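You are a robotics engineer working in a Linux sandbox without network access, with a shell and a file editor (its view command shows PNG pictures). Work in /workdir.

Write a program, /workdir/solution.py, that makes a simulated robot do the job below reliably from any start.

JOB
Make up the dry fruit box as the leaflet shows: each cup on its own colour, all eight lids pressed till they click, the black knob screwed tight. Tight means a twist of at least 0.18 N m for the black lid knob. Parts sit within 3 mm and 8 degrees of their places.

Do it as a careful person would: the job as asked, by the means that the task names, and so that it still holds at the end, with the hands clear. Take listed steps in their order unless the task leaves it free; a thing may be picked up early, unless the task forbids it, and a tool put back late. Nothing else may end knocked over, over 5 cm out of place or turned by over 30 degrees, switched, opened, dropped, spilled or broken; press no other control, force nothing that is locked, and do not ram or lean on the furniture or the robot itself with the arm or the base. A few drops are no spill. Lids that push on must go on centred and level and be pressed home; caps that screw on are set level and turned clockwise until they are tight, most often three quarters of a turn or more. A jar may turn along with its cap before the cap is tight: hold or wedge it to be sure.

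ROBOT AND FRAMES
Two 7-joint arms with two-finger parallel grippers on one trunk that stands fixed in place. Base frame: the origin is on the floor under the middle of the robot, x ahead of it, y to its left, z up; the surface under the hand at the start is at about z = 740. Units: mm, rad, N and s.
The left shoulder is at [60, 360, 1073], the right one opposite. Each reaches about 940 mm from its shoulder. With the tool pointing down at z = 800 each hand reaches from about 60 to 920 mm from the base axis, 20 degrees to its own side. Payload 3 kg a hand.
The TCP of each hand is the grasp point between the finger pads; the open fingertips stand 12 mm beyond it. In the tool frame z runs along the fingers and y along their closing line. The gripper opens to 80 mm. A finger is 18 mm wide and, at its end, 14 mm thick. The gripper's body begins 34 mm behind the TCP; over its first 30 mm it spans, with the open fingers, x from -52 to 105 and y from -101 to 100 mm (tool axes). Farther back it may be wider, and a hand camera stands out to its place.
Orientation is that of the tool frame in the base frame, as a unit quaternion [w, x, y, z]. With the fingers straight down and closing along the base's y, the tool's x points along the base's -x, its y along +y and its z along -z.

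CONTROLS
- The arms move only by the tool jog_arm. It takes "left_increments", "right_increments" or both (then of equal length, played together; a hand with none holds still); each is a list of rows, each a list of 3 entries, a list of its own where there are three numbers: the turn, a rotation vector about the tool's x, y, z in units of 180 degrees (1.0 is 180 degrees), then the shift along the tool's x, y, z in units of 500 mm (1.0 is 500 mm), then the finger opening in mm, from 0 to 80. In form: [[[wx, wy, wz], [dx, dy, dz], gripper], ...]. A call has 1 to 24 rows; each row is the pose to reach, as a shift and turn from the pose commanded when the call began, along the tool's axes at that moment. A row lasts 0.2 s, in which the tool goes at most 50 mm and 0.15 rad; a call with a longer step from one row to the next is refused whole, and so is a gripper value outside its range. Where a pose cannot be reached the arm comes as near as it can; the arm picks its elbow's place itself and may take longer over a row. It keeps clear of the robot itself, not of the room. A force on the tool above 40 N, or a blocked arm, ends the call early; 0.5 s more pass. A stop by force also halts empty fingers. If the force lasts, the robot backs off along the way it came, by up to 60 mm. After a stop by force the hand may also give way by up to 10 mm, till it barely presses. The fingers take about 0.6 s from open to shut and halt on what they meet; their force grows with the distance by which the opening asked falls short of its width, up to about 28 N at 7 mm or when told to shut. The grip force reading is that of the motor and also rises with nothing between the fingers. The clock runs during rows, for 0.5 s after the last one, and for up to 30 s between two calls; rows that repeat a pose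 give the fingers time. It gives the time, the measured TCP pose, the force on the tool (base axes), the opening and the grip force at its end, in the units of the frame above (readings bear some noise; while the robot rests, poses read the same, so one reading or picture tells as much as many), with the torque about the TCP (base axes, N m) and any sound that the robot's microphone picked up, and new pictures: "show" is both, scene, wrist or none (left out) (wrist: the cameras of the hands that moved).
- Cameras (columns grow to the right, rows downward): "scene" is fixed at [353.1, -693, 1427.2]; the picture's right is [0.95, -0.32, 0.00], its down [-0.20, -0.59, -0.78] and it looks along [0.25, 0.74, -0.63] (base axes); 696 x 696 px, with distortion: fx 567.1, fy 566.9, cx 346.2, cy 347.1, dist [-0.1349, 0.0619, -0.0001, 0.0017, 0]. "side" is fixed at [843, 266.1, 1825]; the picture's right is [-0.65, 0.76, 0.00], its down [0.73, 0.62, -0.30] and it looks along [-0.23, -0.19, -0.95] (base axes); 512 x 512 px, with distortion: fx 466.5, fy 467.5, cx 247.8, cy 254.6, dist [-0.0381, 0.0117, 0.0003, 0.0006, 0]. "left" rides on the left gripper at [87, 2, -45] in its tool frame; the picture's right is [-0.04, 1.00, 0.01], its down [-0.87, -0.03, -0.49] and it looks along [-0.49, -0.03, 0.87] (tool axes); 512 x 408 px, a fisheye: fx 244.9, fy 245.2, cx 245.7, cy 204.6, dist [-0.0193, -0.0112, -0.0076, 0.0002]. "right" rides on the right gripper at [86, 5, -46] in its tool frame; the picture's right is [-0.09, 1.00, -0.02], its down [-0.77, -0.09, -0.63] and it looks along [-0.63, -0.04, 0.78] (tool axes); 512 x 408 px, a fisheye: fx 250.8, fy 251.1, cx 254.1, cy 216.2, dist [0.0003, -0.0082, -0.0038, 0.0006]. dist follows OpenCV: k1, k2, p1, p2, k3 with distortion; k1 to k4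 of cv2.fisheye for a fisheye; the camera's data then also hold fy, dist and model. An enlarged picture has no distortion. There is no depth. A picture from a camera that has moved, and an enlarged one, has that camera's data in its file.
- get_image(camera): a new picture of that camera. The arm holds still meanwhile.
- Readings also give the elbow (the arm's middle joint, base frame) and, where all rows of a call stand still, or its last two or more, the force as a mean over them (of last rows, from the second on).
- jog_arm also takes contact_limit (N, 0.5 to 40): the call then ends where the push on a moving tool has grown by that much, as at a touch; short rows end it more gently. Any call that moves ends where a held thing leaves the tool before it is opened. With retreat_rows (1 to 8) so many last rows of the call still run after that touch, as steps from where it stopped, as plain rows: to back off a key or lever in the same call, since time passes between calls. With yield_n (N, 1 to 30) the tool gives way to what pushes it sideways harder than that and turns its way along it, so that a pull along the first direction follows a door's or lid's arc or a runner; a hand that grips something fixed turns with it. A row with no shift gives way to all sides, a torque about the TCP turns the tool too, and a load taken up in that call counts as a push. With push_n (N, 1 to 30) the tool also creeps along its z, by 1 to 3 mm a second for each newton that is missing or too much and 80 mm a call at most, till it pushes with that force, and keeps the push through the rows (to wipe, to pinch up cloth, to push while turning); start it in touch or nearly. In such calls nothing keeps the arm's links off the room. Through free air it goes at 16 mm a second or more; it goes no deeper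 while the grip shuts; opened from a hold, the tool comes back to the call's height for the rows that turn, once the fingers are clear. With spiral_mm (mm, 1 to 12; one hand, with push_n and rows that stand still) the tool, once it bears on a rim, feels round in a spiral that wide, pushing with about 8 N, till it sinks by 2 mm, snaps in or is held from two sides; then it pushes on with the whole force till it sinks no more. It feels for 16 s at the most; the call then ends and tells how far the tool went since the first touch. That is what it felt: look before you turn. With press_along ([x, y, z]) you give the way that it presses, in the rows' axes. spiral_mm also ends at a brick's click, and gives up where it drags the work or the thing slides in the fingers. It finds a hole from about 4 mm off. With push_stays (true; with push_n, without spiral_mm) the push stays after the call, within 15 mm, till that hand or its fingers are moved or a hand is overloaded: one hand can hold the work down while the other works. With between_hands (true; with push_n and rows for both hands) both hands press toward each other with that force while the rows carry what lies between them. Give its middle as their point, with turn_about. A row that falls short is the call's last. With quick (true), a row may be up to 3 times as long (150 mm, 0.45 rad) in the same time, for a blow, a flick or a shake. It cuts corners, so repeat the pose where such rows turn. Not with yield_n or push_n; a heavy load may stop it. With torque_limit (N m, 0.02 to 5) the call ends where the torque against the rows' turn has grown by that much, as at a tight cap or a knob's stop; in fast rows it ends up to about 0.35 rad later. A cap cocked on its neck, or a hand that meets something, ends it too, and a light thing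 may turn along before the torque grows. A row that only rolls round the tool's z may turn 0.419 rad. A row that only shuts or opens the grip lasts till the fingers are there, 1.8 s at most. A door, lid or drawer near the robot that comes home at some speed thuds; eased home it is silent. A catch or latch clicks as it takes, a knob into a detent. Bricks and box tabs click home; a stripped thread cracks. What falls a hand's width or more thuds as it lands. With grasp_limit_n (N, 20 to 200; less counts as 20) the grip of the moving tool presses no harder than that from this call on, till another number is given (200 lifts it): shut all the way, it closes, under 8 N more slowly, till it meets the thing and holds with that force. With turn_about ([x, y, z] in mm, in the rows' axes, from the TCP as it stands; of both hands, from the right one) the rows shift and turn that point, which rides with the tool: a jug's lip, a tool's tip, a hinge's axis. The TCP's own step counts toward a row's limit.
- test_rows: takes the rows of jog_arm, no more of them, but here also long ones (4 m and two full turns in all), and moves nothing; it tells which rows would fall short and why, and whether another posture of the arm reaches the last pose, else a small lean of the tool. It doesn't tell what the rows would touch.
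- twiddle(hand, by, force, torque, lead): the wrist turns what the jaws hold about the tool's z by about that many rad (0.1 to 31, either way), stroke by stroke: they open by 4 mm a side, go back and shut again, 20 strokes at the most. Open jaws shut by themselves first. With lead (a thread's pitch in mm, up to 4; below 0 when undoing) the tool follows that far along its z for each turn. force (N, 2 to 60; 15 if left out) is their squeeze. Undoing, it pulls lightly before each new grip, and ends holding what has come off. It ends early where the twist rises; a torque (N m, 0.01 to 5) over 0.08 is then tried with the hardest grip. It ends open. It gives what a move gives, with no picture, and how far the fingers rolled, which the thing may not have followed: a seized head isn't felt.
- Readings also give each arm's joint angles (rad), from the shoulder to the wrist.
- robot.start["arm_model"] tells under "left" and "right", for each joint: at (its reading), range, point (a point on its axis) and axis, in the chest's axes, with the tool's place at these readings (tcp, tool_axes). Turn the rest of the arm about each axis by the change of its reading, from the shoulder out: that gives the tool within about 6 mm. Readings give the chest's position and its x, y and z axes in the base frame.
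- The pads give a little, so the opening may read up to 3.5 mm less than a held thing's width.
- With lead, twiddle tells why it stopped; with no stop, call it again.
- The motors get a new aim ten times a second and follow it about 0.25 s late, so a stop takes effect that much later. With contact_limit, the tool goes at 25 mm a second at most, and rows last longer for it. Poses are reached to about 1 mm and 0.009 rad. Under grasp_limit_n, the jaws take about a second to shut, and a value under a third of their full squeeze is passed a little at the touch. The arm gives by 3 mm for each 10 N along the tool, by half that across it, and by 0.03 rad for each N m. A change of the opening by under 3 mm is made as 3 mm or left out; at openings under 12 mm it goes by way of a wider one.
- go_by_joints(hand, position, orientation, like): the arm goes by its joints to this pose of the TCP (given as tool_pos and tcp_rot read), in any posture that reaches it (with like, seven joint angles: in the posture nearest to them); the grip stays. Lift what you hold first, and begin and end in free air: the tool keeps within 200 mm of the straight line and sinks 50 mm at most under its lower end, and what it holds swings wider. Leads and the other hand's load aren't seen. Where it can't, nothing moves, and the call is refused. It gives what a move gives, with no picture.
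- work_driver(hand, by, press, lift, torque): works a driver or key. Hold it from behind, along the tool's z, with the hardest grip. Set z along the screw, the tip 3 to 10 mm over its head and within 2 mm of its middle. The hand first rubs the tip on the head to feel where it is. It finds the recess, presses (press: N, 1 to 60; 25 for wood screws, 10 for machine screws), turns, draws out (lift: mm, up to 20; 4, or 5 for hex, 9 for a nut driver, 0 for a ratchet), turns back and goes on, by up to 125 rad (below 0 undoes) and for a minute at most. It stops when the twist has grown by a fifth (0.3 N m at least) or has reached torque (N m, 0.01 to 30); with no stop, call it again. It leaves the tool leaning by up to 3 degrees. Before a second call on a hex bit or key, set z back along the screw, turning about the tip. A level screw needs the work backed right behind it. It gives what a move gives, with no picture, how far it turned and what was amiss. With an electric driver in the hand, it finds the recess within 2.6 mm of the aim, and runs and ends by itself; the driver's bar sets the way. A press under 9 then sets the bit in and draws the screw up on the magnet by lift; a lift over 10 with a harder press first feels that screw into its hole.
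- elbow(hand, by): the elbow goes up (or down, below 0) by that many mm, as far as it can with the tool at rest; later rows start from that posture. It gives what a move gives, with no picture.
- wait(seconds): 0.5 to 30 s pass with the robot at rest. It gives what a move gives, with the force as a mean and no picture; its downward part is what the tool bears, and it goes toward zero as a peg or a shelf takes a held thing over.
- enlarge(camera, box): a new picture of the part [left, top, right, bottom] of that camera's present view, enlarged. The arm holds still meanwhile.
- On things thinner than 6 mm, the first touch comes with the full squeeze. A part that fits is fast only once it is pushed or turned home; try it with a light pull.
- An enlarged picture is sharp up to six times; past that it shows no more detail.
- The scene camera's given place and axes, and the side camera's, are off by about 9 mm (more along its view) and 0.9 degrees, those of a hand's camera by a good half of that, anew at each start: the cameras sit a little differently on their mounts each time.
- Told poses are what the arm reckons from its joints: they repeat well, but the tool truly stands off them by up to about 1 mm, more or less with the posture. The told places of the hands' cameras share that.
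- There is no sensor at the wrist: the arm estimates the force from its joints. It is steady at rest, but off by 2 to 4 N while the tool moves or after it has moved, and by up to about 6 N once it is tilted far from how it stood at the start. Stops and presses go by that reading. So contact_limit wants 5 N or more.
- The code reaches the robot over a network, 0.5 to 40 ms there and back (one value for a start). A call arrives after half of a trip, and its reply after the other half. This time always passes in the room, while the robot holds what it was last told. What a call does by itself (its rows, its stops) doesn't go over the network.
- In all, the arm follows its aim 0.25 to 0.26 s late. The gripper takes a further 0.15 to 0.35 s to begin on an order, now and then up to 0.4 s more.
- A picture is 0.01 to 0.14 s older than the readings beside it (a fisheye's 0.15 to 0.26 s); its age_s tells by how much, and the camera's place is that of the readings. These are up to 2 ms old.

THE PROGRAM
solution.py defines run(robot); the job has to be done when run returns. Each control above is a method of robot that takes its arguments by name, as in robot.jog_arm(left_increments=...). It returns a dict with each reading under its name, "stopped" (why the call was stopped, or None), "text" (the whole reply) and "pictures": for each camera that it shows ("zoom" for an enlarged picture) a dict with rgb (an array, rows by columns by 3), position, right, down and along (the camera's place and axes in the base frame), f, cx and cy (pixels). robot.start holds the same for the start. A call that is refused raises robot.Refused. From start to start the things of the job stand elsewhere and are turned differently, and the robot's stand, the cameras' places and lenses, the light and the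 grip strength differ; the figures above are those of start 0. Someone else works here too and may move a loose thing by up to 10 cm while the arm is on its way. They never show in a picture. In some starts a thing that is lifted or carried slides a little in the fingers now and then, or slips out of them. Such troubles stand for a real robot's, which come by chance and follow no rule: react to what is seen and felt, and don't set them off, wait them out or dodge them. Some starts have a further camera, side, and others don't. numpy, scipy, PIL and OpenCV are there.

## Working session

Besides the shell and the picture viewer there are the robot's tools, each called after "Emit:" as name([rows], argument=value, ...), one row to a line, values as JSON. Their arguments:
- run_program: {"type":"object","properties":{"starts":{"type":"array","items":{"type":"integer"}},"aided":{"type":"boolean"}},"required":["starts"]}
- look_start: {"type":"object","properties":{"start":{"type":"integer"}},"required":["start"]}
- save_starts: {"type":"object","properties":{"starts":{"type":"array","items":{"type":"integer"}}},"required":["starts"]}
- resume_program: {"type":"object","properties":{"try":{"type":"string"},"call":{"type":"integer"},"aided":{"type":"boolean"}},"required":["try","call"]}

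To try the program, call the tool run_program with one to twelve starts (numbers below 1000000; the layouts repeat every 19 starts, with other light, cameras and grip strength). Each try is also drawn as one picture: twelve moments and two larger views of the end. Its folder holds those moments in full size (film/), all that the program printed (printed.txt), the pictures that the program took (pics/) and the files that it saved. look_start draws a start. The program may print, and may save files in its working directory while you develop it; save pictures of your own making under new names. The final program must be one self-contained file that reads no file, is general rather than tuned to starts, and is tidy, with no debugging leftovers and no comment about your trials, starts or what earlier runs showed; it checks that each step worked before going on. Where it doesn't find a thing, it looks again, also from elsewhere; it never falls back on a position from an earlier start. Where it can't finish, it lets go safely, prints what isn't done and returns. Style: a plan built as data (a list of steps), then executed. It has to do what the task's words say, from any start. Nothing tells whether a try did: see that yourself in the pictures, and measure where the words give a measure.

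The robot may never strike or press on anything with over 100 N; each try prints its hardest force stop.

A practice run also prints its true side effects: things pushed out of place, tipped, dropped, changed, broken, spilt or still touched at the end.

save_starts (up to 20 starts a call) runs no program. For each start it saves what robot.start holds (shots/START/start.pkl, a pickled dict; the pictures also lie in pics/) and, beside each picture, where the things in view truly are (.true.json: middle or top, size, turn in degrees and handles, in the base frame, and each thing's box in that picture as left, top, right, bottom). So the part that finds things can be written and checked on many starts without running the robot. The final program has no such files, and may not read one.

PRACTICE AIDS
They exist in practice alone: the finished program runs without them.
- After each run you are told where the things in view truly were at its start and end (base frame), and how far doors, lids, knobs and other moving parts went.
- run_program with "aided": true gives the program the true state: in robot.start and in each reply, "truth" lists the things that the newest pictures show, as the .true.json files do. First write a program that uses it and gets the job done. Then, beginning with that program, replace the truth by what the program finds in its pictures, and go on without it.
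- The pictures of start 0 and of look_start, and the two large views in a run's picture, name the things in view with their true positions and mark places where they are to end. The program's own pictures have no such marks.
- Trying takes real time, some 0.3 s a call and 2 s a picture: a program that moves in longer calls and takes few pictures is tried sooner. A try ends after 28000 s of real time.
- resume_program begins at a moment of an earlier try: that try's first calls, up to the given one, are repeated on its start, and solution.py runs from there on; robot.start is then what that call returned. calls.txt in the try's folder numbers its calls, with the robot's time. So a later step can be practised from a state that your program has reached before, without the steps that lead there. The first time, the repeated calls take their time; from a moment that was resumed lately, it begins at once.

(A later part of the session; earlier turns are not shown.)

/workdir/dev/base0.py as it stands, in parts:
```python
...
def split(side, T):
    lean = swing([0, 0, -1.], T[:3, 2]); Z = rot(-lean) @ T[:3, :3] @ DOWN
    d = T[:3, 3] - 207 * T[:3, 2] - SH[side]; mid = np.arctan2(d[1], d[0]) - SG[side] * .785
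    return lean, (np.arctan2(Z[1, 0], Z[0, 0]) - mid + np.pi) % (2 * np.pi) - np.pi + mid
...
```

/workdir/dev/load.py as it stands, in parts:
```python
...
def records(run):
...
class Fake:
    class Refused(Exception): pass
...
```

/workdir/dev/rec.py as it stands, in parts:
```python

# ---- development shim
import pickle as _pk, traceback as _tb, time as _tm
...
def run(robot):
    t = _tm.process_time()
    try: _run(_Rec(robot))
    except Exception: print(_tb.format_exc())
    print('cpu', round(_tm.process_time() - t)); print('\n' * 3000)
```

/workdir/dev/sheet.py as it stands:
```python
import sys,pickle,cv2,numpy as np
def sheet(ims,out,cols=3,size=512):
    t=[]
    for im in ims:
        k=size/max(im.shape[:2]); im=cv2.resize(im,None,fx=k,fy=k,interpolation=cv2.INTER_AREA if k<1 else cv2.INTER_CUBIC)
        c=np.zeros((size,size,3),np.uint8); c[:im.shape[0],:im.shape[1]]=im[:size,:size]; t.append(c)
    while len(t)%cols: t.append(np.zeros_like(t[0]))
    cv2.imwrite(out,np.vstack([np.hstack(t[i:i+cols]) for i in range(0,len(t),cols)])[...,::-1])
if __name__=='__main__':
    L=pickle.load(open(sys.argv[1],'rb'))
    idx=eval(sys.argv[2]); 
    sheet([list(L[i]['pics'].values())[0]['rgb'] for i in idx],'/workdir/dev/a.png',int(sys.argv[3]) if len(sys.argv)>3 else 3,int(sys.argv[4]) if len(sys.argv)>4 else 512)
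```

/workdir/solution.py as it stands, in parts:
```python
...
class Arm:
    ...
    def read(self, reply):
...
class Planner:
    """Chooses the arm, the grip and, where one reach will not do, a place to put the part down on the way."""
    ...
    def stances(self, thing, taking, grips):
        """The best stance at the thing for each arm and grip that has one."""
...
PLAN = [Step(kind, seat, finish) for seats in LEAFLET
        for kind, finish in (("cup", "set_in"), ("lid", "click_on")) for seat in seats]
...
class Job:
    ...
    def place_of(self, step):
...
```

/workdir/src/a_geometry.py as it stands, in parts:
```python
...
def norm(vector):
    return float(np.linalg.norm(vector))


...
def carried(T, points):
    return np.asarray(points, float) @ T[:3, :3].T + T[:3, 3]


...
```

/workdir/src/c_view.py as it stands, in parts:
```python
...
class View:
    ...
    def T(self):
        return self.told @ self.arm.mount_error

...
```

```bash
cd /workdir && grep . runs/009_start4/printed.txt | sed -n '/^STEP/,/^STEP window/p' | grep -E "^(PLACED|TROUBLE|lower|pressed|route)" | cut -c1-130;  grep . runs/009_start4/printed.txt | sed -n '/^STEP window/,$p' | grep -v enlarge | cut -c1-420
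```

```text
route right 0.0 final gaps 10.2 8.3 0 0 x [-0.86 -0.51] [-1.  0.]
lower [ 0.  -0.5  0. ] [0.1 0.4 8.3]
PLACED red cup [-0.7 -0.2  2.1] 0.4 0.87
route left 0.0 final gaps 6.1 11.3 0 0 x [-0.92  0.4 ] [-1.    0.02]
lower [0.5 0.2 0. ] [0.4 0.2 1.2]
pressed [ 1.3 -0.4 -1.8]
PLACED lid of the red cup [-0.3 -0.2  0.2] 0.4 0.97
route left 0.0 final gaps 7.1 4.8 0 0 x [-1.   -0.05] [-0.99  0.14]
lower [ 0.6 -0.5  0. ] [ 0.1 -0.1  0.3]
PLACED blue cup [-0.6 -0.   0.5] 0.5 0.91
route left 1.2 final gaps 26.6 3.1 -0.25 3 x [-0.93  0.27] [-0.21  0.94]
TROUBLE yellow cup it is no longer where it was
route left 1.2 final gaps 26.6 3.1 -0.25 3 x [-0.93  0.26] [-0.21  0.94]
lower [-1.  -0.6  0. ] [ 0.3 -0.   6.3]
PLACED yellow cup [-0.4  0.8  0.3] 0.5 0.78
route left 0.2 final gaps 8.5 8.7 0 0 x [0.04 1.  ] [-0.99 -0.12]
lower [-0.2  0.1  0. ] [ 0.3 -0.4  0.9]
pressed [ 1.5 -0.3 -2.9]
PLACED lid of the blue cup [-0.3 -0.1  0.1] 0.3 0.97
route right 0.1 final gaps 12.5 5.3 0 0 x [-0.99  0.12] [-0.79  0.61]
lower [-0.2 -0.9  0. ] [0.6 0.7 0.8]
pressed [ 1.4  0.7 -0.7]
PLACED lid of the yellow cup [0.2 1.  0.1] 0.4 0.95
route right 1.5 final gaps 16.9 2.1 0.25 0 x [-0.92 -0.3 ] [-0.77 -0.59]
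lower [-0.1  0.6  0. ] [0.3 0.3 8. ]
PLACED purple cup [1.3 1.9 6.2] 6.8 0.41
route right 1.1 final gaps 26.6 3.1 0.25 -3 x [-0.97 -0.02] [-0.92  0.29]
lower [ 0.8 -0.6  0. ] [-0.   0.4  1.6]
PLACED orange cup [-1.3  0.5  2.4] 0.5 0.74
route right 0.0 final gaps 37.4 5.2 0 0 x [-1.    0.08] [-0.93 -0.36]
lower [-0.  -0.4  0. ] [0.4 0.4 0.7]
pressed [ 1.8  1.4 -1. ]
PLACED lid of the purple cup [-0.   1.2  0.1] 0.5 0.81
route left 0.0 final gaps 32.5 5.6 0 0 x [-1.   -0.05] [-0.99 -0.12]
lower [-0.4  0.1  0. ] [ 0.3 -0.4  0.7]
pressed [ 1.7 -0.3 -3.3]
PLACED lid of the orange cup [ 0.6 -0.2 -0. ] 0.6 0.8
route right 2.8 final gaps 30.2 0.4 -0.12 3 x [-0.99  0.03] [-0.46 -0.88]
lower [-0.5  0.3  0. ] [ 0.4  0.4 -0.8]
PLACED white cup [-0.9 -2.8  0.7] 0.3 0.82
route left 4.6 final gaps 32.9 -0.6 0 -5 x [-1.    0.09] [-0.3   0.95]
lower [-0.1 -0.1  0. ] [-0.   0.1  9. ]
PLACED green cup [0.7 0.  0.4] 1.3 0.48
route right 0.2 final gaps 39.5 5.5 -0.12 0 x [-0.99  0.1 ] [-0.39 -0.91]
lower [-0.3  0.   0. ] [-0.3  0.4  1. ]
pressed [ 1.7  2.2 -3. ]
PLACED lid of the white cup [-0.   0.4  0.1] 0.4 0.82
route left 0.2 final gaps 45.9 5.1 0 0 x [-1.   -0.05] [0.14 0.99]
lower [-0.4 -0.3  0. ] [ 0.3 -0.5  3.9]
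pressed [ 1.2  0.  -2.1]
PLACED lid of the green cup [0.7 1.6 2. ] 0.6 0.76
route left 0.0 final gaps 33.4 9.9 0 0 x [-1.    0.08] [-1.   -0.03]
lower [-0.4  0.1  0. ] [ 0.4 -0.5  0.6]
PLACED collar [-0.1 -0.2 -0.5] 0.2 0.91
TROUBLE knob no hand can get at it
TROUBLE knob no hand can get at it
TROUBLE knob no hand can get at it
STEP window lid
route left 0.0 final gaps 45.3 26.3 0 0 x [-0.99 -0.1 ] [-1.  0.]
  #301 512.2 l [696.3, 351.8, 833.3] F [-0.2, -0.4, 2.1] Tz -0.04 w 80.1 0.1  
    ex cover  [702.3 348.3 754.5] 2 0.63 [121. 115.  96.] True True True
route left 0.0 final gaps 45.3 26.3 0 0 x [-1.    0.07] [-1.  0.]
  #303 514.0 l [702.9, 348.7, 842.1] F [-2.3, 2.8, 0.5] Tz -0.07 w 80.1 0.0  
    ex cover  [699.  348.5 754. ] 0 0.95 [124. 120. 100.] True True True
  #305 515.6 l [698.2, 347.9, 801.1] F [-3.2, 0.5, -0.2] Tz 0.07 w 24.9 0.1  
  #306 517.2 l [698.0, 348.0, 780.0] F [-1.9, 1.7, 1.3] Tz 0.05 w 24.9 0.1 {'contact_limit': 7} 
  #307 519.1 l [698.2, 347.8, 780.0] F [-1.6, -0.4, 1.2] Tz 0.13 w 8.7 37.2  
grip -0.7 [-0.8 -0.7  0.4]
  #308 520.5 l [697.9, 348.1, 803.4] F [-1.6, 0.9, 0.6] Tz -0.09 w 8.7 37.9  
  #309 523.6 l [648.6, 61.8, 857.2] F [-2.3, 0.5, -1.6] Tz 0.21 w 8.7 38.3  
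  #310 get_image
in hand [array([-0.1, -0.7, -0.8]), array([-0.1, -0.9, -0.8])] [ 0.2  0.2 -0. ] 0.97 0.97 foot [-1.   0.1 25.2]
  #311 get_image
sight box [2.  0.4 1.2] 0.72
  #312 525.2 l [650.1, 63.0, 838.9] F [-2.3, 1.9, -2.3] Tz 0.19 w 8.7 38.1  
  #313 527.4 l [650.3, 62.1, 829.9] F [-0.4, 0.1, -1.0] Tz 0.08 w 8.7 37.8 {'contact_limit': 6} ['touch@8']
lower [0.1 0.3 0. ] [ 0.3 -0.4  3.2]
  #314 530.3 l [650.8, 62.3, 828.4] F [-8.9, 6.9, 26.0] Tz -0.03 w 8.7 38.0 {'push_n': 28} ['heard: snap']
pressed [ 0.9 -0.4  1.7]
  #315 533.1 l [650.8, 62.2, 828.4] F [-1.3, 0.0, 0.4] Tz -0.1 w 17.7 0.0  
  #316 534.5 l [650.0, 63.2, 876.9] F [-2.4, 0.3, -0.9] Tz 0.04 w 17.7 0.0  
  #317 536.0 l [650.0, 63.0, 877.0] F [-2.3, 0.4, -0.6] Tz 0.04 w 80.1 0.0  
  #318 get_image
PLACED window lid [ 0.7 -0.3  1.2] 0.3 0.92
STEP collar
route left 0.0 final gaps 33.4 9.9 0 0 x [-1.    0.08] [-1.   -0.03]
  #319 539.0 l [430.3, -127.0, 825.0] F [-2.1, 0.9, 1.6] Tz -0.01 w 80.1 0.0  
    ex collar  [ 433.3 -128.7  752. ] 0 0.87 [158. 129.  55.] True True True
  #321 540.6 l [432.7, -130.1, 779.0] F [-0.1, 2.0, 1.2] Tz 0.18 w 48.0 0.0  
  #322 541.9 l [433.3, -128.4, 765.4] F [-2.4, 0.1, 1.5] Tz 0.11 w 48.0 0.1 {'contact_limit': 7} 
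  #323 543.9 l [433.3, -128.3, 765.8] F [-2.5, -0.3, 1.1] Tz 0.11 w 30.3 37.4  
grip -1.7 [0.  0.4 0.4]
  #324 545.2 l [433.4, -127.7, 789.3] F [0.3, 0.4, -0.2] Tz 0.09 w 30.3 37.1  
  #325 548.8 l [651.9, 63.8, 871.8] F [-0.9, 2.4, 1.5] Tz 0.09 w 30.3 37.6  
in hand [array([-0.2,  0.3, -0.8]), array([-0.3,  0.3, -0.9])] [ 0.1  0.1 -0. ] 0.88 0.88 foot [-0.4  0.  12.9]
sight cover [-0.2  0.1 -1.1] 0.82
  #328 550.3 l [650.5, 62.4, 851.0] F [-0.3, 2.7, 1.4] Tz 0.15 w 30.3 38.0  
  #329 553.6 l [651.3, 61.8, 827.1] F [-0.6, 2.0, 3.7] Tz 0.09 w 30.3 37.6 {'contact_limit': 6} 
lower [-0.4  0.1  0. ] [ 0.4 -0.5  0.6]
  #330 555.4 l [650.7, 61.9, 825.3] F [-1.5, 0.6, 1.8] Tz 0.11 w 40.2 0.0  
  #331 556.7 l [651.0, 63.4, 887.2] F [-1.8, -0.1, -0.7] Tz -0.03 w 40.2 0.0  
  #332 557.9 l [651.4, 63.0, 887.5] F [-0.9, 0.2, -0.5] Tz 0.0 w 80.1 0.0  
PLACED collar [-0.1 -0.2 -0.5] 0.2 0.91
STEP knob
knob: no hand can get at it
TROUBLE knob no hand can get at it
  #334 560.5 l [651.4, 62.9, 887.5] F [-0.8, 0.2, -0.6] Tz -0.01 w 80.1 0.1  
  #335 561.6 l [651.7, 64.3, 926.8] F [1.4, 1.3, 0.5] Tz 0.08 w 80.1 0.0  
knob: no hand can get at it
TROUBLE knob no hand can get at it
  #336 564.1 l [651.6, 64.0, 926.9] F [0.9, 1.1, 0.8] Tz 0.05 w 80.1 0.1  
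  #337 565.3 l [651.7, 65.4, 967.6] F [-3.0, 1.0, 0.9] Tz 0.05 w 80.1 0.1  
knob: no hand can get at it
TROUBLE knob no hand can get at it
  #338 567.8 l [651.6, 65.2, 967.4] F [-3.1, 0.7, 1.0] Tz 0.07 w 80.1 0.1  
  #339 569.0 l [652.1, 65.6, 1007.3] F [-1.5, 1.2, -0.9] Tz 0.08 w 80.1 0.0  
  #340 572.3 l [331.0, 540.7, 1097.8] F [1.1, 0.5, 0.7] Tz 0.14 w 80.1 0.2  
cpu 31
```

View /workdir/runs/009_start4/film.png

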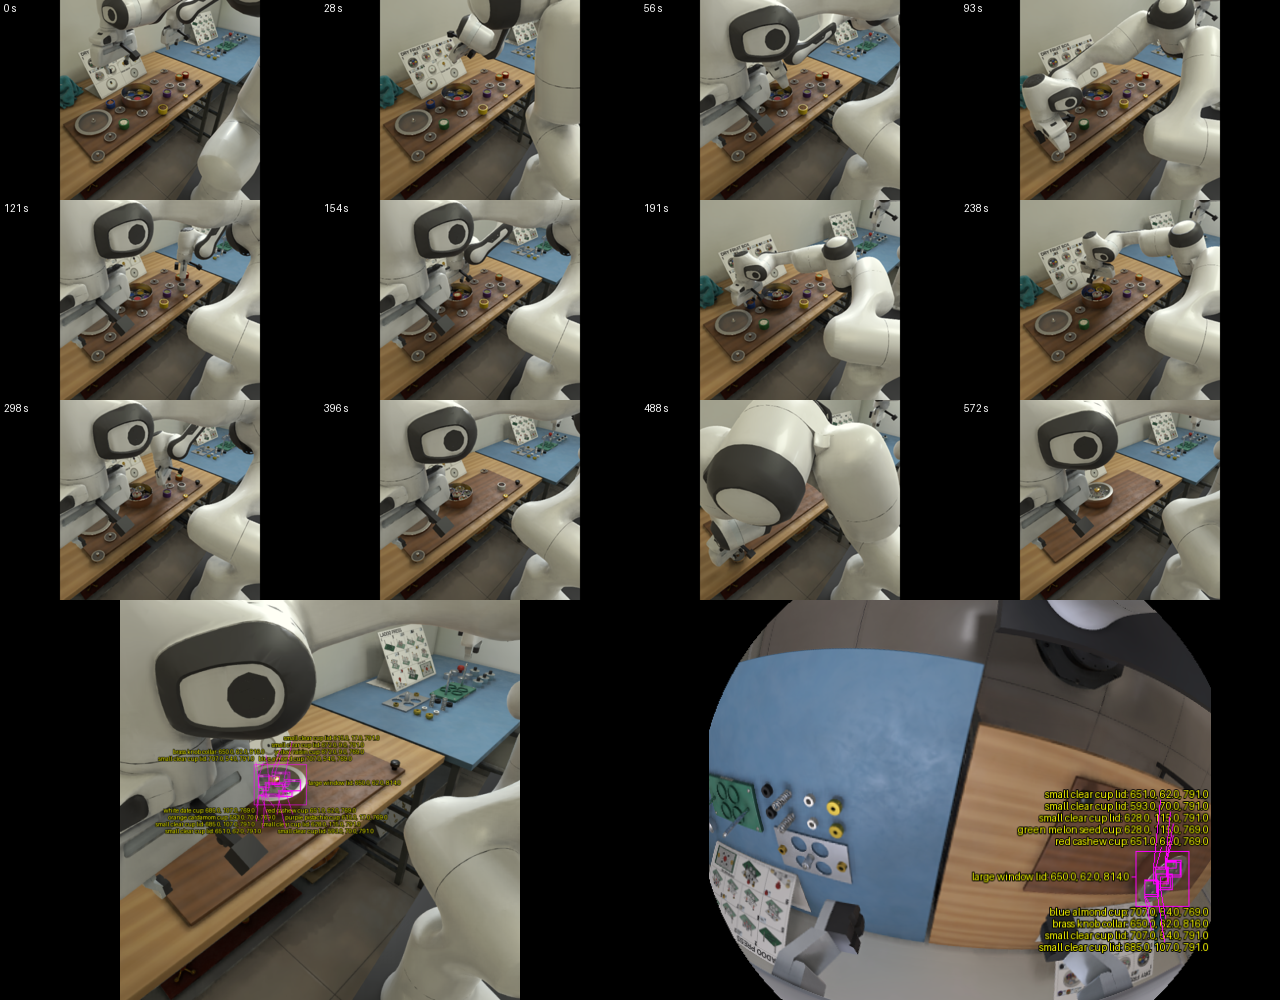

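```bash
cd /workdir/dev && cat >> load.py <<'EOF'
class End(BaseException): pass
class Replay(Fake):
    def __init__(s,rec,stop=None): s.rec=rec; s.start=rec[0][2]; s.n=0; s.stop=stop or len(rec)-1
    def __getattr__(s,name):
        def call(**kw):
            s.n+=1
            if s.n>s.stop: raise End()
            n,k,r=s.rec[s.n]
            if n!=name: raise End(f'diverged at {s.n}: {name} vs {n}')
            if isinstance(r,str): raise s.Refused(r)
            return r
        return call
def replay(run,stop=None,quiet=True):
    """Runs the try's own program on its record, up to a call; gives its globals, job, views by call, record, frames."""
    import io,contextlib,types
    rec=records(run); code=open(f'/workdir/dev/builds/{run[:3]}.py').read().split('# ---- development shim')[0]
    m=types.ModuleType('sol'); sys.modules['sol']=m; g=m.__dict__; exec(compile(code,'sol','exec'),g)
    rb=Replay(rec,stop); views={}; init=g['View'].__init__; jobs=[]; jinit=g['Job'].__init__
    def vi(s,*a,**k):
        init(s,*a,**k)
        if len(a)<3: views[rb.n]=s
    g['View'].__init__=vi; g['Job'].__init__=lambda s,r:(jobs.append(s),jinit(s,r))[1]
    frames={}
    try:
        with contextlib.redirect_stdout(io.StringIO()) if quiet else contextlib.nullcontext(): g['run'](rb)
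    except End as e:
        if str(e): print(e)
        tb=e.__traceback__
        while tb: frames[tb.tb_frame.f_code.co_name]=tb.tb_frame.f_locals; tb=tb.tb_next
    g['View'].__init__=init
    return g,jobs[0],views,rec,frames
def truth(rec,n,name=''):
    for k in range(n,-1,-1):
        r=rec[k][2]
        if isinstance(r,dict) and r.get('truth'): return [t for t in r['truth'] if name in t['name']]
EOF
mkdir -p builds; cp ../solution.py builds/009.py
cat > build.sh <<'EOF'
#!/bin/sh
cd /workdir
if [ "$1" = final ]; then cat src/[a-z]_*.py | grep -v '#dev$' > solution.py; else cat src/[a-z]_*.py dev/rec.py > solution.py; fi
n=$(ls runs | tail -1 | cut -c1-3); cp solution.py dev/builds/$(printf %03d $(expr $n + 1)).py
python3 -m py_compile solution.py && wc -l solution.py; rm -rf __pycache__
EOF
cat > g10.py <<'EOF'
from load import *
g,job,V,rec,F=replay('009_start4',333); globals().update({k:v for k,v in g.items() if k[0]!='_'})
b=job.bench; t=b.loose[0]; print(t.kind,t.foot,t.axis,t.match)
p=Planner(b,t); print(len(p.stances(t,1,p.grips)),len(p.stances(job.place_of(PLAN[-1]),1,p.grips)))
print(rec[333][2].keys(), rec[333][2].get('truth',[0])[0])
EOF
python3 g10.py; cd ..;  grep . runs/009_start1/printed.txt | sed -n '/^STEP/,$p' | grep -E "^(PLACED|TROUBLE|lower|in hand|route)|left the tool|thud" | sed 's/array//g' | cut -c1-150
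```

```text
knob [ 429.99 -296.51  781.87] [-0.03 -0.02 -1.  ] 0.9444444444444444
0 16
dict_keys(['stopped', 'text', '3.86 times; it has an f, cx and cy of its own', 'truth', 'pictures']) {'name': 'red cashew cup', 'centre': [651.0, 62.0, 769.0], 'size': [50.0, 50.0, 32.0], 'yaw': 128.0, 'tilt': 0, 'foot_top_z': [753.0, 785.0]}
route left 0.0 final gaps 32.7 8.1 0 0 x [-1.   -0.09] [-1.  0.]
  #77 146.7 l [582.2, 122.4, 844.1] F [-0.9, 0.5, -1.0] Tz -0.02 w 41.0 0.0  ['stopped in row 6 (left hand): the held thing left the tool; the command
red cup: the left hand did not get to where it was sent: stopped in row 6 (left hand): the held thing left the tool; the commanded pose is now the mea
TROUBLE red cup the left hand did not get to where it was sent: stopped in row 6 (left hand): the held thing left the tool; the commanded pose is now 
route left 0.7 final gaps 2.9 8.1 0 -3 x [-0.98 -0.15] [-1.  0.]
route left 0.0 final gaps 15.5 8.1 0 0 x [-0.99 -0.13] [-1.  0.]
  #89 166.0 l [519.7, 112.6, 801.1] F [-1.7, 1.5, 0.7] Tz -0.17 w 38.9 0.2  ['stopped in row 4 (left hand): the held thing left the tool; the commande
TROUBLE red cup it did not come up with the hand
route left 0.0 final gaps 14.1 8.1 0 0 x [-0.99 -0.12] [-1.  0.]
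in hand [([0.5, 0.3, 0.4]), ([0.5, 0.3, 0.4])] [-0.1 -0.  -0. ] 0.96 0.97 foot [ 0.4  0.2 33.1]
lower [-0.4 -0.4  0. ] [-0.1 -0.1  7.4]
PLACED red cup [-0.4 -0.4  1.6] 0.1 0.88
route left 0.1 final gaps 4.8 11.3 0 0 x [-0.52  0.86] [-1.    0.08]
in hand [([-0.1,  0.6,  0.2]), ([-0.1,  0.6,  0.2])] [ 0.  0. -0.] 0.88 0.9 foot [-0.5  0.2 22.2]
lower [ 0.5 -0.1  0. ] [-0.1  0.1  0.7]
PLACED lid of the red cup [-0.4  0.1 -0.3] 0.2 0.98
route left 1.1 final gaps 17.0 3.1 -0.25 0 x [-0.77  0.58] [-0.97  0.02]
in hand [([ 0.2, -0.8,  0.2]), ([ 0.1, -0.8,  0.6])] [ 0.  -0.5 -0. ] 0.9 0.9 foot [ 7.9 -0.2 33.6]
lower [-0.8  0.7  0. ] [ 0.1 -0.5  7.4]
PLACED blue cup [-1.4  0.1  1.5] 0.1 0.91
route left 0.9 final gaps 16.8 2.4 -0.12 0 x [-0.96  0.26] [-0.32  0.94]
TROUBLE yellow cup it is no longer where it was
route left 1.0 final gaps 15.3 2.4 -0.12 0 x [-0.98 -0.15] [-0.32  0.94]
in hand [([0.9, 1.3, 0.6]), ([0.8, 1.2, 0.5])] [-0.2  0.4  0. ] 0.77 0.78 foot [ 3.3  0.2 32.6]
lower [-0.3 -0.7  0. ] [0.  0.2 0.4]
PLACED yellow cup [2.5 0.3 1.2] 0.2 0.81
route left 0.0 final gaps 6.3 11.3 0 0 x [-1.   -0.03] [-1.    0.01]
in hand [([-0. ,  0.2, -0.1]), ([0.1, 0.2, 0.4])] [-0.1 -1.1 -0. ] 0.97 0.89 foot [-0.2 -0.  21.2]
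lower [-0.6  0.6  0. ] [ 0.  -0.3  0.8]
PLACED lid of the blue cup [ 1.2 -0.3 -0. ] 0.1 0.99
route left 0.2 final gaps 4.0 5.9 0 0 x [-0.96 -0.29] [-0.72  0.7 ]
in hand [([7. , 2.3, 2.2]), ([5.4, 2.1, 1.8])] [-1.1  5.3  0. ] 0.65 0.48 foot [ 5.   1.7 24.4]
lower [1.8 2.2 0. ] [ 2.6  3.2 20.2]
PLACED lid of the yellow cup [ 3.7 -0.9  7.3] 3.1 0.97
route right 0.9 final gaps 4.9 2.4 0.12 0 x [-0.99  0.12] [-0.65 -0.75]
in hand [([ 0.5, -0.3,  0.6]), ([ 0.5, -0.2,  0.6])] [ 0.2 -0.   0. ] 0.97 0.97 foot [-2.1 -0.2 34. ]
lower [-0.1  0.1  0. ] [-0.4  0.5  7.8]
PLACED purple cup [-0.4  0.8  1.5] 3.4 0.62
route right 1.1 final gaps 26.4 3.0 0.25 -3 x [-0.97 -0.08] [-0.96  0.16]
in hand [([ 0.3, -0.3,  0.2]), ([ 0.5, -0.3,  0.2])] [ 0.  -0.2  0. ] 0.93 0.94 foot [-9.3 -0.2 33. ]
lower [ 0.3 -0.5  0. ] [-0.5 -0.1  1.3]
PLACED orange cup [-0.3 -0.2  1.4] 0.3 0.73
route left 0.0 final gaps 16.4 5.7 0 0 x [-0.99  0.17] [-0.87 -0.49]
in hand [([-0.4,  0.8,  0. ]), ([-0.3,  0.8,  0.6])] [-0.2 -1.2  0. ] 0.89 0.81 foot [-0.3  0.4 22.9]
lower [-0.9 -0.3  0. ] [-0.2  0.   0.6]
PLACED lid of the purple cup [-0.2  0.  -0.2] 0.3 0.85
route left 0.0 final gaps 39.1 4.9 0 0 x [-0.99  0.13] [-1.   -0.01]
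in hand [([ 0.2, -0.2,  0.2]), ([ 0.2, -0.1,  0.2])] [ 0.2 -0.   0. ] 0.87 0.9 foot [-0.3  0.  23. ]
lower [ 0.4 -0.4  0. ] [0.3 0.  1.4]
PLACED lid of the orange cup [0.4 0.1 0.3] 0.2 0.81
route left 5.1 final gaps 26.4 0.2 0.25 -3 x [ 0.66 -0.71] [0.24 0.94]
in hand [([ 1.3, -1.8,  4.1]), ([ 1. , -1.7,  4. ])] [0.4 0.8 0.1] 0.65 0.59 foot [-8.2 -2.3 37.4]
lower [ 1.3 -0.   0. ] [ 0.3  0.9 13.3]
PLACED white cup [ 1.2  2.9 11.7] 1.4 0.48
route left 7.8 final gaps 5.4 -2.8 0 -5 x [-0.99 -0.17] [-0.5   0.86]
in hand [([-0.8,  0.3,  0.4]), ([-0.7,  0.2,  0.4])] [-0.2 -0.  -0. ] 0.85 0.84 foot [-4.9  0.3 33.2]
lower [1.  0.5 0. ] [ 0.2 -0.3 14. ]
PLACED green cup [ 1.9 -3.4 12.4] 0.1 0.38
route left 0.1 final gaps 39.8 4.5 0 0 x [-1.   -0.02] [-0.85 -0.52]
in hand [([-0.9,  0.5, -0.3]), ([-0.6,  0.6,  0.3])] [ 0.1 -1.5  0. ] 0.99 0.93 foot [-0.3  0.4 21.7]
lower [-0.1 -0.4  0. ] [ 0.3 -0.2  1.4]
PLACED lid of the white cup [ 0.5 -0.8  0.5] 0.2 0.9
route left 0.0 final gaps 42.4 7.3 0 0 x [-0.99 -0.12] [-0.94  0.33]
in hand [([-0.6,  0. ,  0.2]), ([-0.6,  0. ,  0.3])] [ 0. -0. -0.] 0.87 0.87 foot [-0.5 -0.1 22.4]
TROUBLE lid of the green cup the cup is not where it was
lower [-0.2  0.2  0. ] [ 1.   0.2 -0.1]
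route left 0.0 final gaps 24.8 7.3 0 0 x [-0.99  0.16] [-0.94  0.33]
in hand [([-0.3,  0.1, -0.4]), ([-0.2,  0.1,  0.1])] [-0.1 -1.1 -0. ] 0.93 0.85 foot [-0.8  0.2 22.1]
TROUBLE lid of the green cup the cup is not where it was
lower [-0.3 -0.2  0. ] [-0.3 -0.8 -0.3]
route left 0.0 final gaps 25.3 7.3 0 0 x [-1.  -0.1] [-0.94  0.33]
in hand [([-0. ,  1.4,  3.7]), ([-0.2,  1.3,  4.3])] [-0.1 -0.9  0. ] 0.92 0.9 foot [-0.1  0.3 26.3]
TROUBLE lid of the green cup the cup is not where it was
lower [0.2 1.2 0. ] [-0.1 -0.5 -0.5]
```

```bash
cd /workdir; for r in 009_start1 009_start4; do grep . runs/$r/printed.txt | sed -n '/^STEP yellow cup/,/^TROUBLE/p' | grep -B1 " ex " | head -2; grep -E "FOUND (cover|knob)" runs/$r/printed.txt; done; cd dev; cat > g11.py <<'EOF'
from load import *
run='009_start1'
g,job,V,rec,F=replay(run); globals().update({k:v for k,v in g.items() if k[0]!='_'})
L=[l for l in open(f'../runs/{run}/printed.txt') if l.strip()]
ims=[]
for i,l in enumerate(L):
    if l.startswith('STEP'): st=l.strip()
    if l.startswith('in hand') and (('yellow cup' in st and 'lid' in st) or st=='STEP white cup') or (l.startswith('PLACED') and st in('STEP white cup','STEP green cup','STEP lid of the yellow cup','STEP purple cup')):
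        n=int(L[i-1].split()[0][1:]); v=V[n]; T=v.told@np.linalg.inv(v.arm.mount)
        t=min(truth(rec,n),key=lambda t:norm(t['centre']-T[:3,3])); print(st,n,carried(np.linalg.inv(T),t['centre']),t['tilt']); ims.append(v.rgb)
sheet(ims,'a.png',3,400)
EOF
python3 g11.py; grep . ../runs/009_start1/printed.txt | sed -n '/^STEP lid of the yellow/,/^PLACED/p' | grep -v enlarge | cut -c1-200
```

```text
  #141 enlarge
    ex cup orange [ 488.9 -181.5  740.7] 0 0.2 [108.  79.  56.] True True True
FOUND cover  [668.5 442.3 741.5] 0 0.93
FOUND knob  [ 738.3 -278.6  728.4] 0 0.88
  #119 enlarge
    ex cup yellow [466.1  48.6 753.1] 28 0.33 [87. 66. 36.] True True True
FOUND cover  [695.8 351.7 748.9] 0 0.95
FOUND knob  [ 430.  -296.5  781.9] 178 0.94
STEP lid of the yellow cup
route left 0.2 final gaps 4.0 5.9 0 0 x [-0.96 -0.29] [-0.72  0.7 ]
  #179 312.5 l [734.3, 282.2, 828.7] F [-0.6, 0.5, -1.3] Tz -0.16 w 80.0 0.1  
    ex lid  [735.5 281.5 743.1] 0 0.98 [139. 132. 109.] True True True
  #181 314.2 l [735.2, 281.6, 782.2] F [-1.4, 0.6, 0.6] Tz -0.07 w 24.1 0.1  
  #182 315.5 l [735.2, 282.1, 764.7] F [-0.9, 0.0, -1.4] Tz 0.01 w 24.1 0.0 {'contact_limit': 7} 
  #183 317.4 l [735.1, 281.7, 765.7] F [-0.2, 0.4, -0.1] Tz 0.09 w 11.9 24.9  
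grip -1.3 [-0.4  0.2  0.7]
  #184 318.8 l [735.4, 282.2, 789.4] F [-0.2, 1.0, -0.9] Tz -0.16 w 12.1 24.9  
  #185 321.7 l [683.8, 76.6, 847.5] F [-0.5, 0.2, 0.7] Tz 0.01 w 11.4 22.8  
in hand [array([7. , 2.3, 2.2]), array([5.4, 2.1, 1.8])] [-1.1  5.3  0. ] 0.65 0.48 foot [ 5.   1.7 24.4]
sight cup [1.  0.2 0.1] 0.75
  #188 323.3 l [688.0, 74.5, 818.9] F [-3.5, 5.9, 16.2] Tz -0.06 w 11.6 23.2  
  #189 324.5 l [688.9, 75.5, 818.6] F [0.5, 1.7, 3.8] Tz -0.09 w 11.4 23.1 {'contact_limit': 6} ['touch@3']
lower [1.8 2.2 0. ] [ 2.6  3.2 20.2]
  #190 327.4 l [689.8, 75.1, 817.3] F [-6.9, 6.1, 27.1] Tz -0.12 w 11.7 24.1 {'push_n': 28} 
pressed [ 3.7  2.8 18.9]
  #191 336.2 l [686.2, 75.5, 803.7] F [-0.2, 0.0, 2.0] Tz 0.05 w 11.9 24.4 {'push_n': 28, 'spiral_mm': 3} ['the left tool went since the first touch: [-3.6, 0.3, -13.6]', 'stopped in row 6 (left hand)
pressed [1.  3.9 5.4]
  #192 338.1 l [686.2, 75.5, 803.7] F [-0.6, -0.2, 1.1] Tz 0.04 w 21.9 0.1  
  #193 339.4 l [685.3, 74.3, 865.3] F [-1.6, 0.5, -0.2] Tz -0.09 w 21.9 0.2  
  #194 340.9 l [685.2, 73.8, 865.5] F [-0.6, 1.0, 0.4] Tz -0.11 w 80.0 0.1  
PLACED lid of the yellow cup [ 3.7 -0.9  7.3] 3.1 0.97Traceback (most recent call last):
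  File "/workdir/dev/g11.py", line 4, in <module>
    L=[l for l in open(f'../runs/{run}/printed.txt') if l.strip()]
                  ~~~~^^^^^^^^^^^^^^^^^^^^^^^^^^^^^^
FileNotFoundError: [Errno 2] No such file or directory: '../runs/<function run at 0x7fd6766f6f20>/printed.txt'
```

View /workdir/dev/a.png

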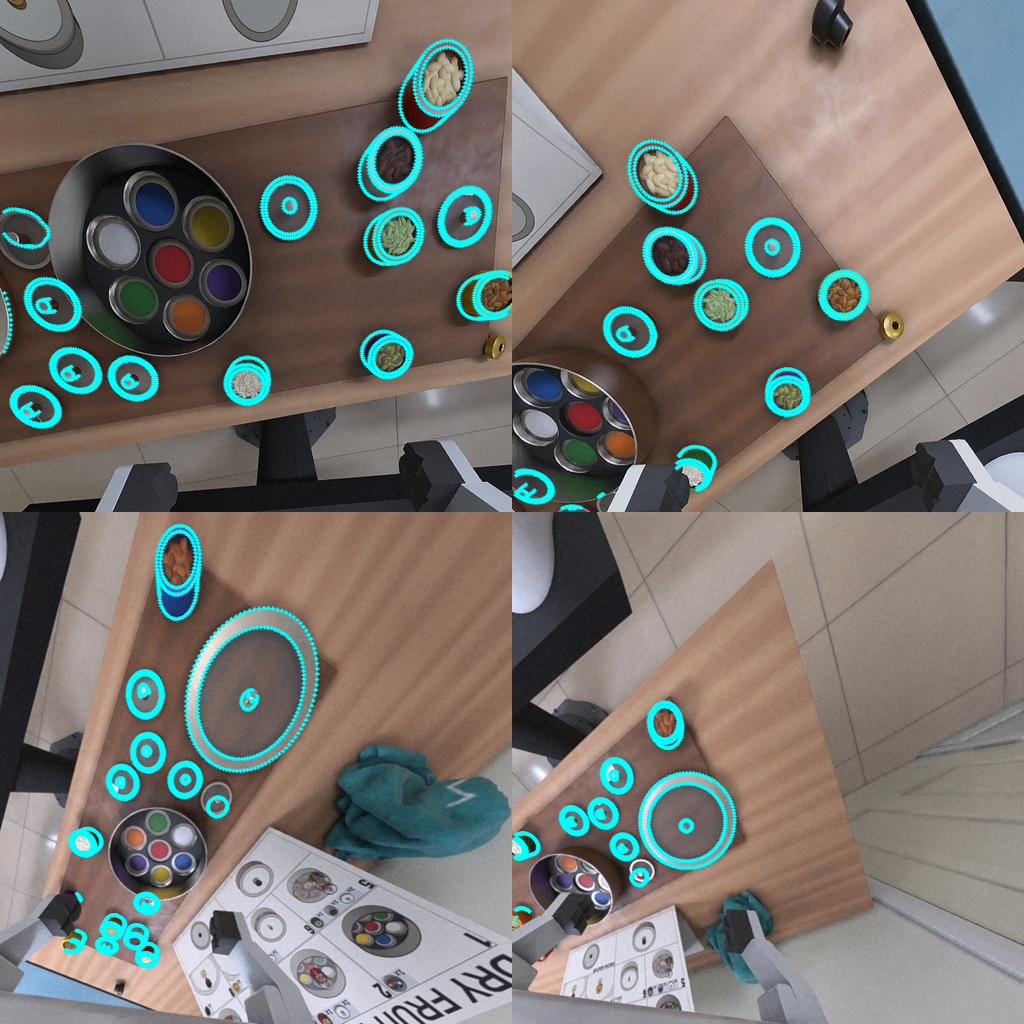

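```bash
cd /workdir/dev; sed -i "s/^run=/RUN=/; s/replay(run)/replay(RUN)/; s/{run}/{RUN}/; s/^sheet(ims/ims.append(V[141].rgb); print(truth(rec,141,'yellow')); r4=records('009_start4'); print(truth(r4,119,'yellow')); ims.append(r4[119][2]['pictures']['zoom']['rgb'])\nsheet(ims/; s/,3,400/,4,350/" g11.py; python3 g11.py
```

```text
STEP lid of the yellow cup 186 [-0.04  0.35 18.61] 0
STEP lid of the yellow cup 195 [ 7.38 -0.35 74.37] 3
STEP purple cup 211 [-45.32 -42.62  53.49] 3
STEP white cup 268 [-7.44  0.25 24.14] 1
STEP white cup 275 [-55.76  39.07  62.12] 0
STEP green cup 290 [-3.91 -1.41 92.24] 0
[{'name': 'yellow raisin cup', 'centre': [520.0, -207.0, 759.0], 'size': [50.0, 50.0, 32.0], 'yaw': 168.0, 'tilt': 0, 'foot_top_z': [743.0, 775.0]}]
[{'name': 'yellow raisin cup', 'centre': [487.0, 24.0, 766.0], 'size': [50.0, 50.0, 32.0], 'yaw': 101.0, 'tilt': 0, 'foot_top_z': [750.0, 781.0]}]
```

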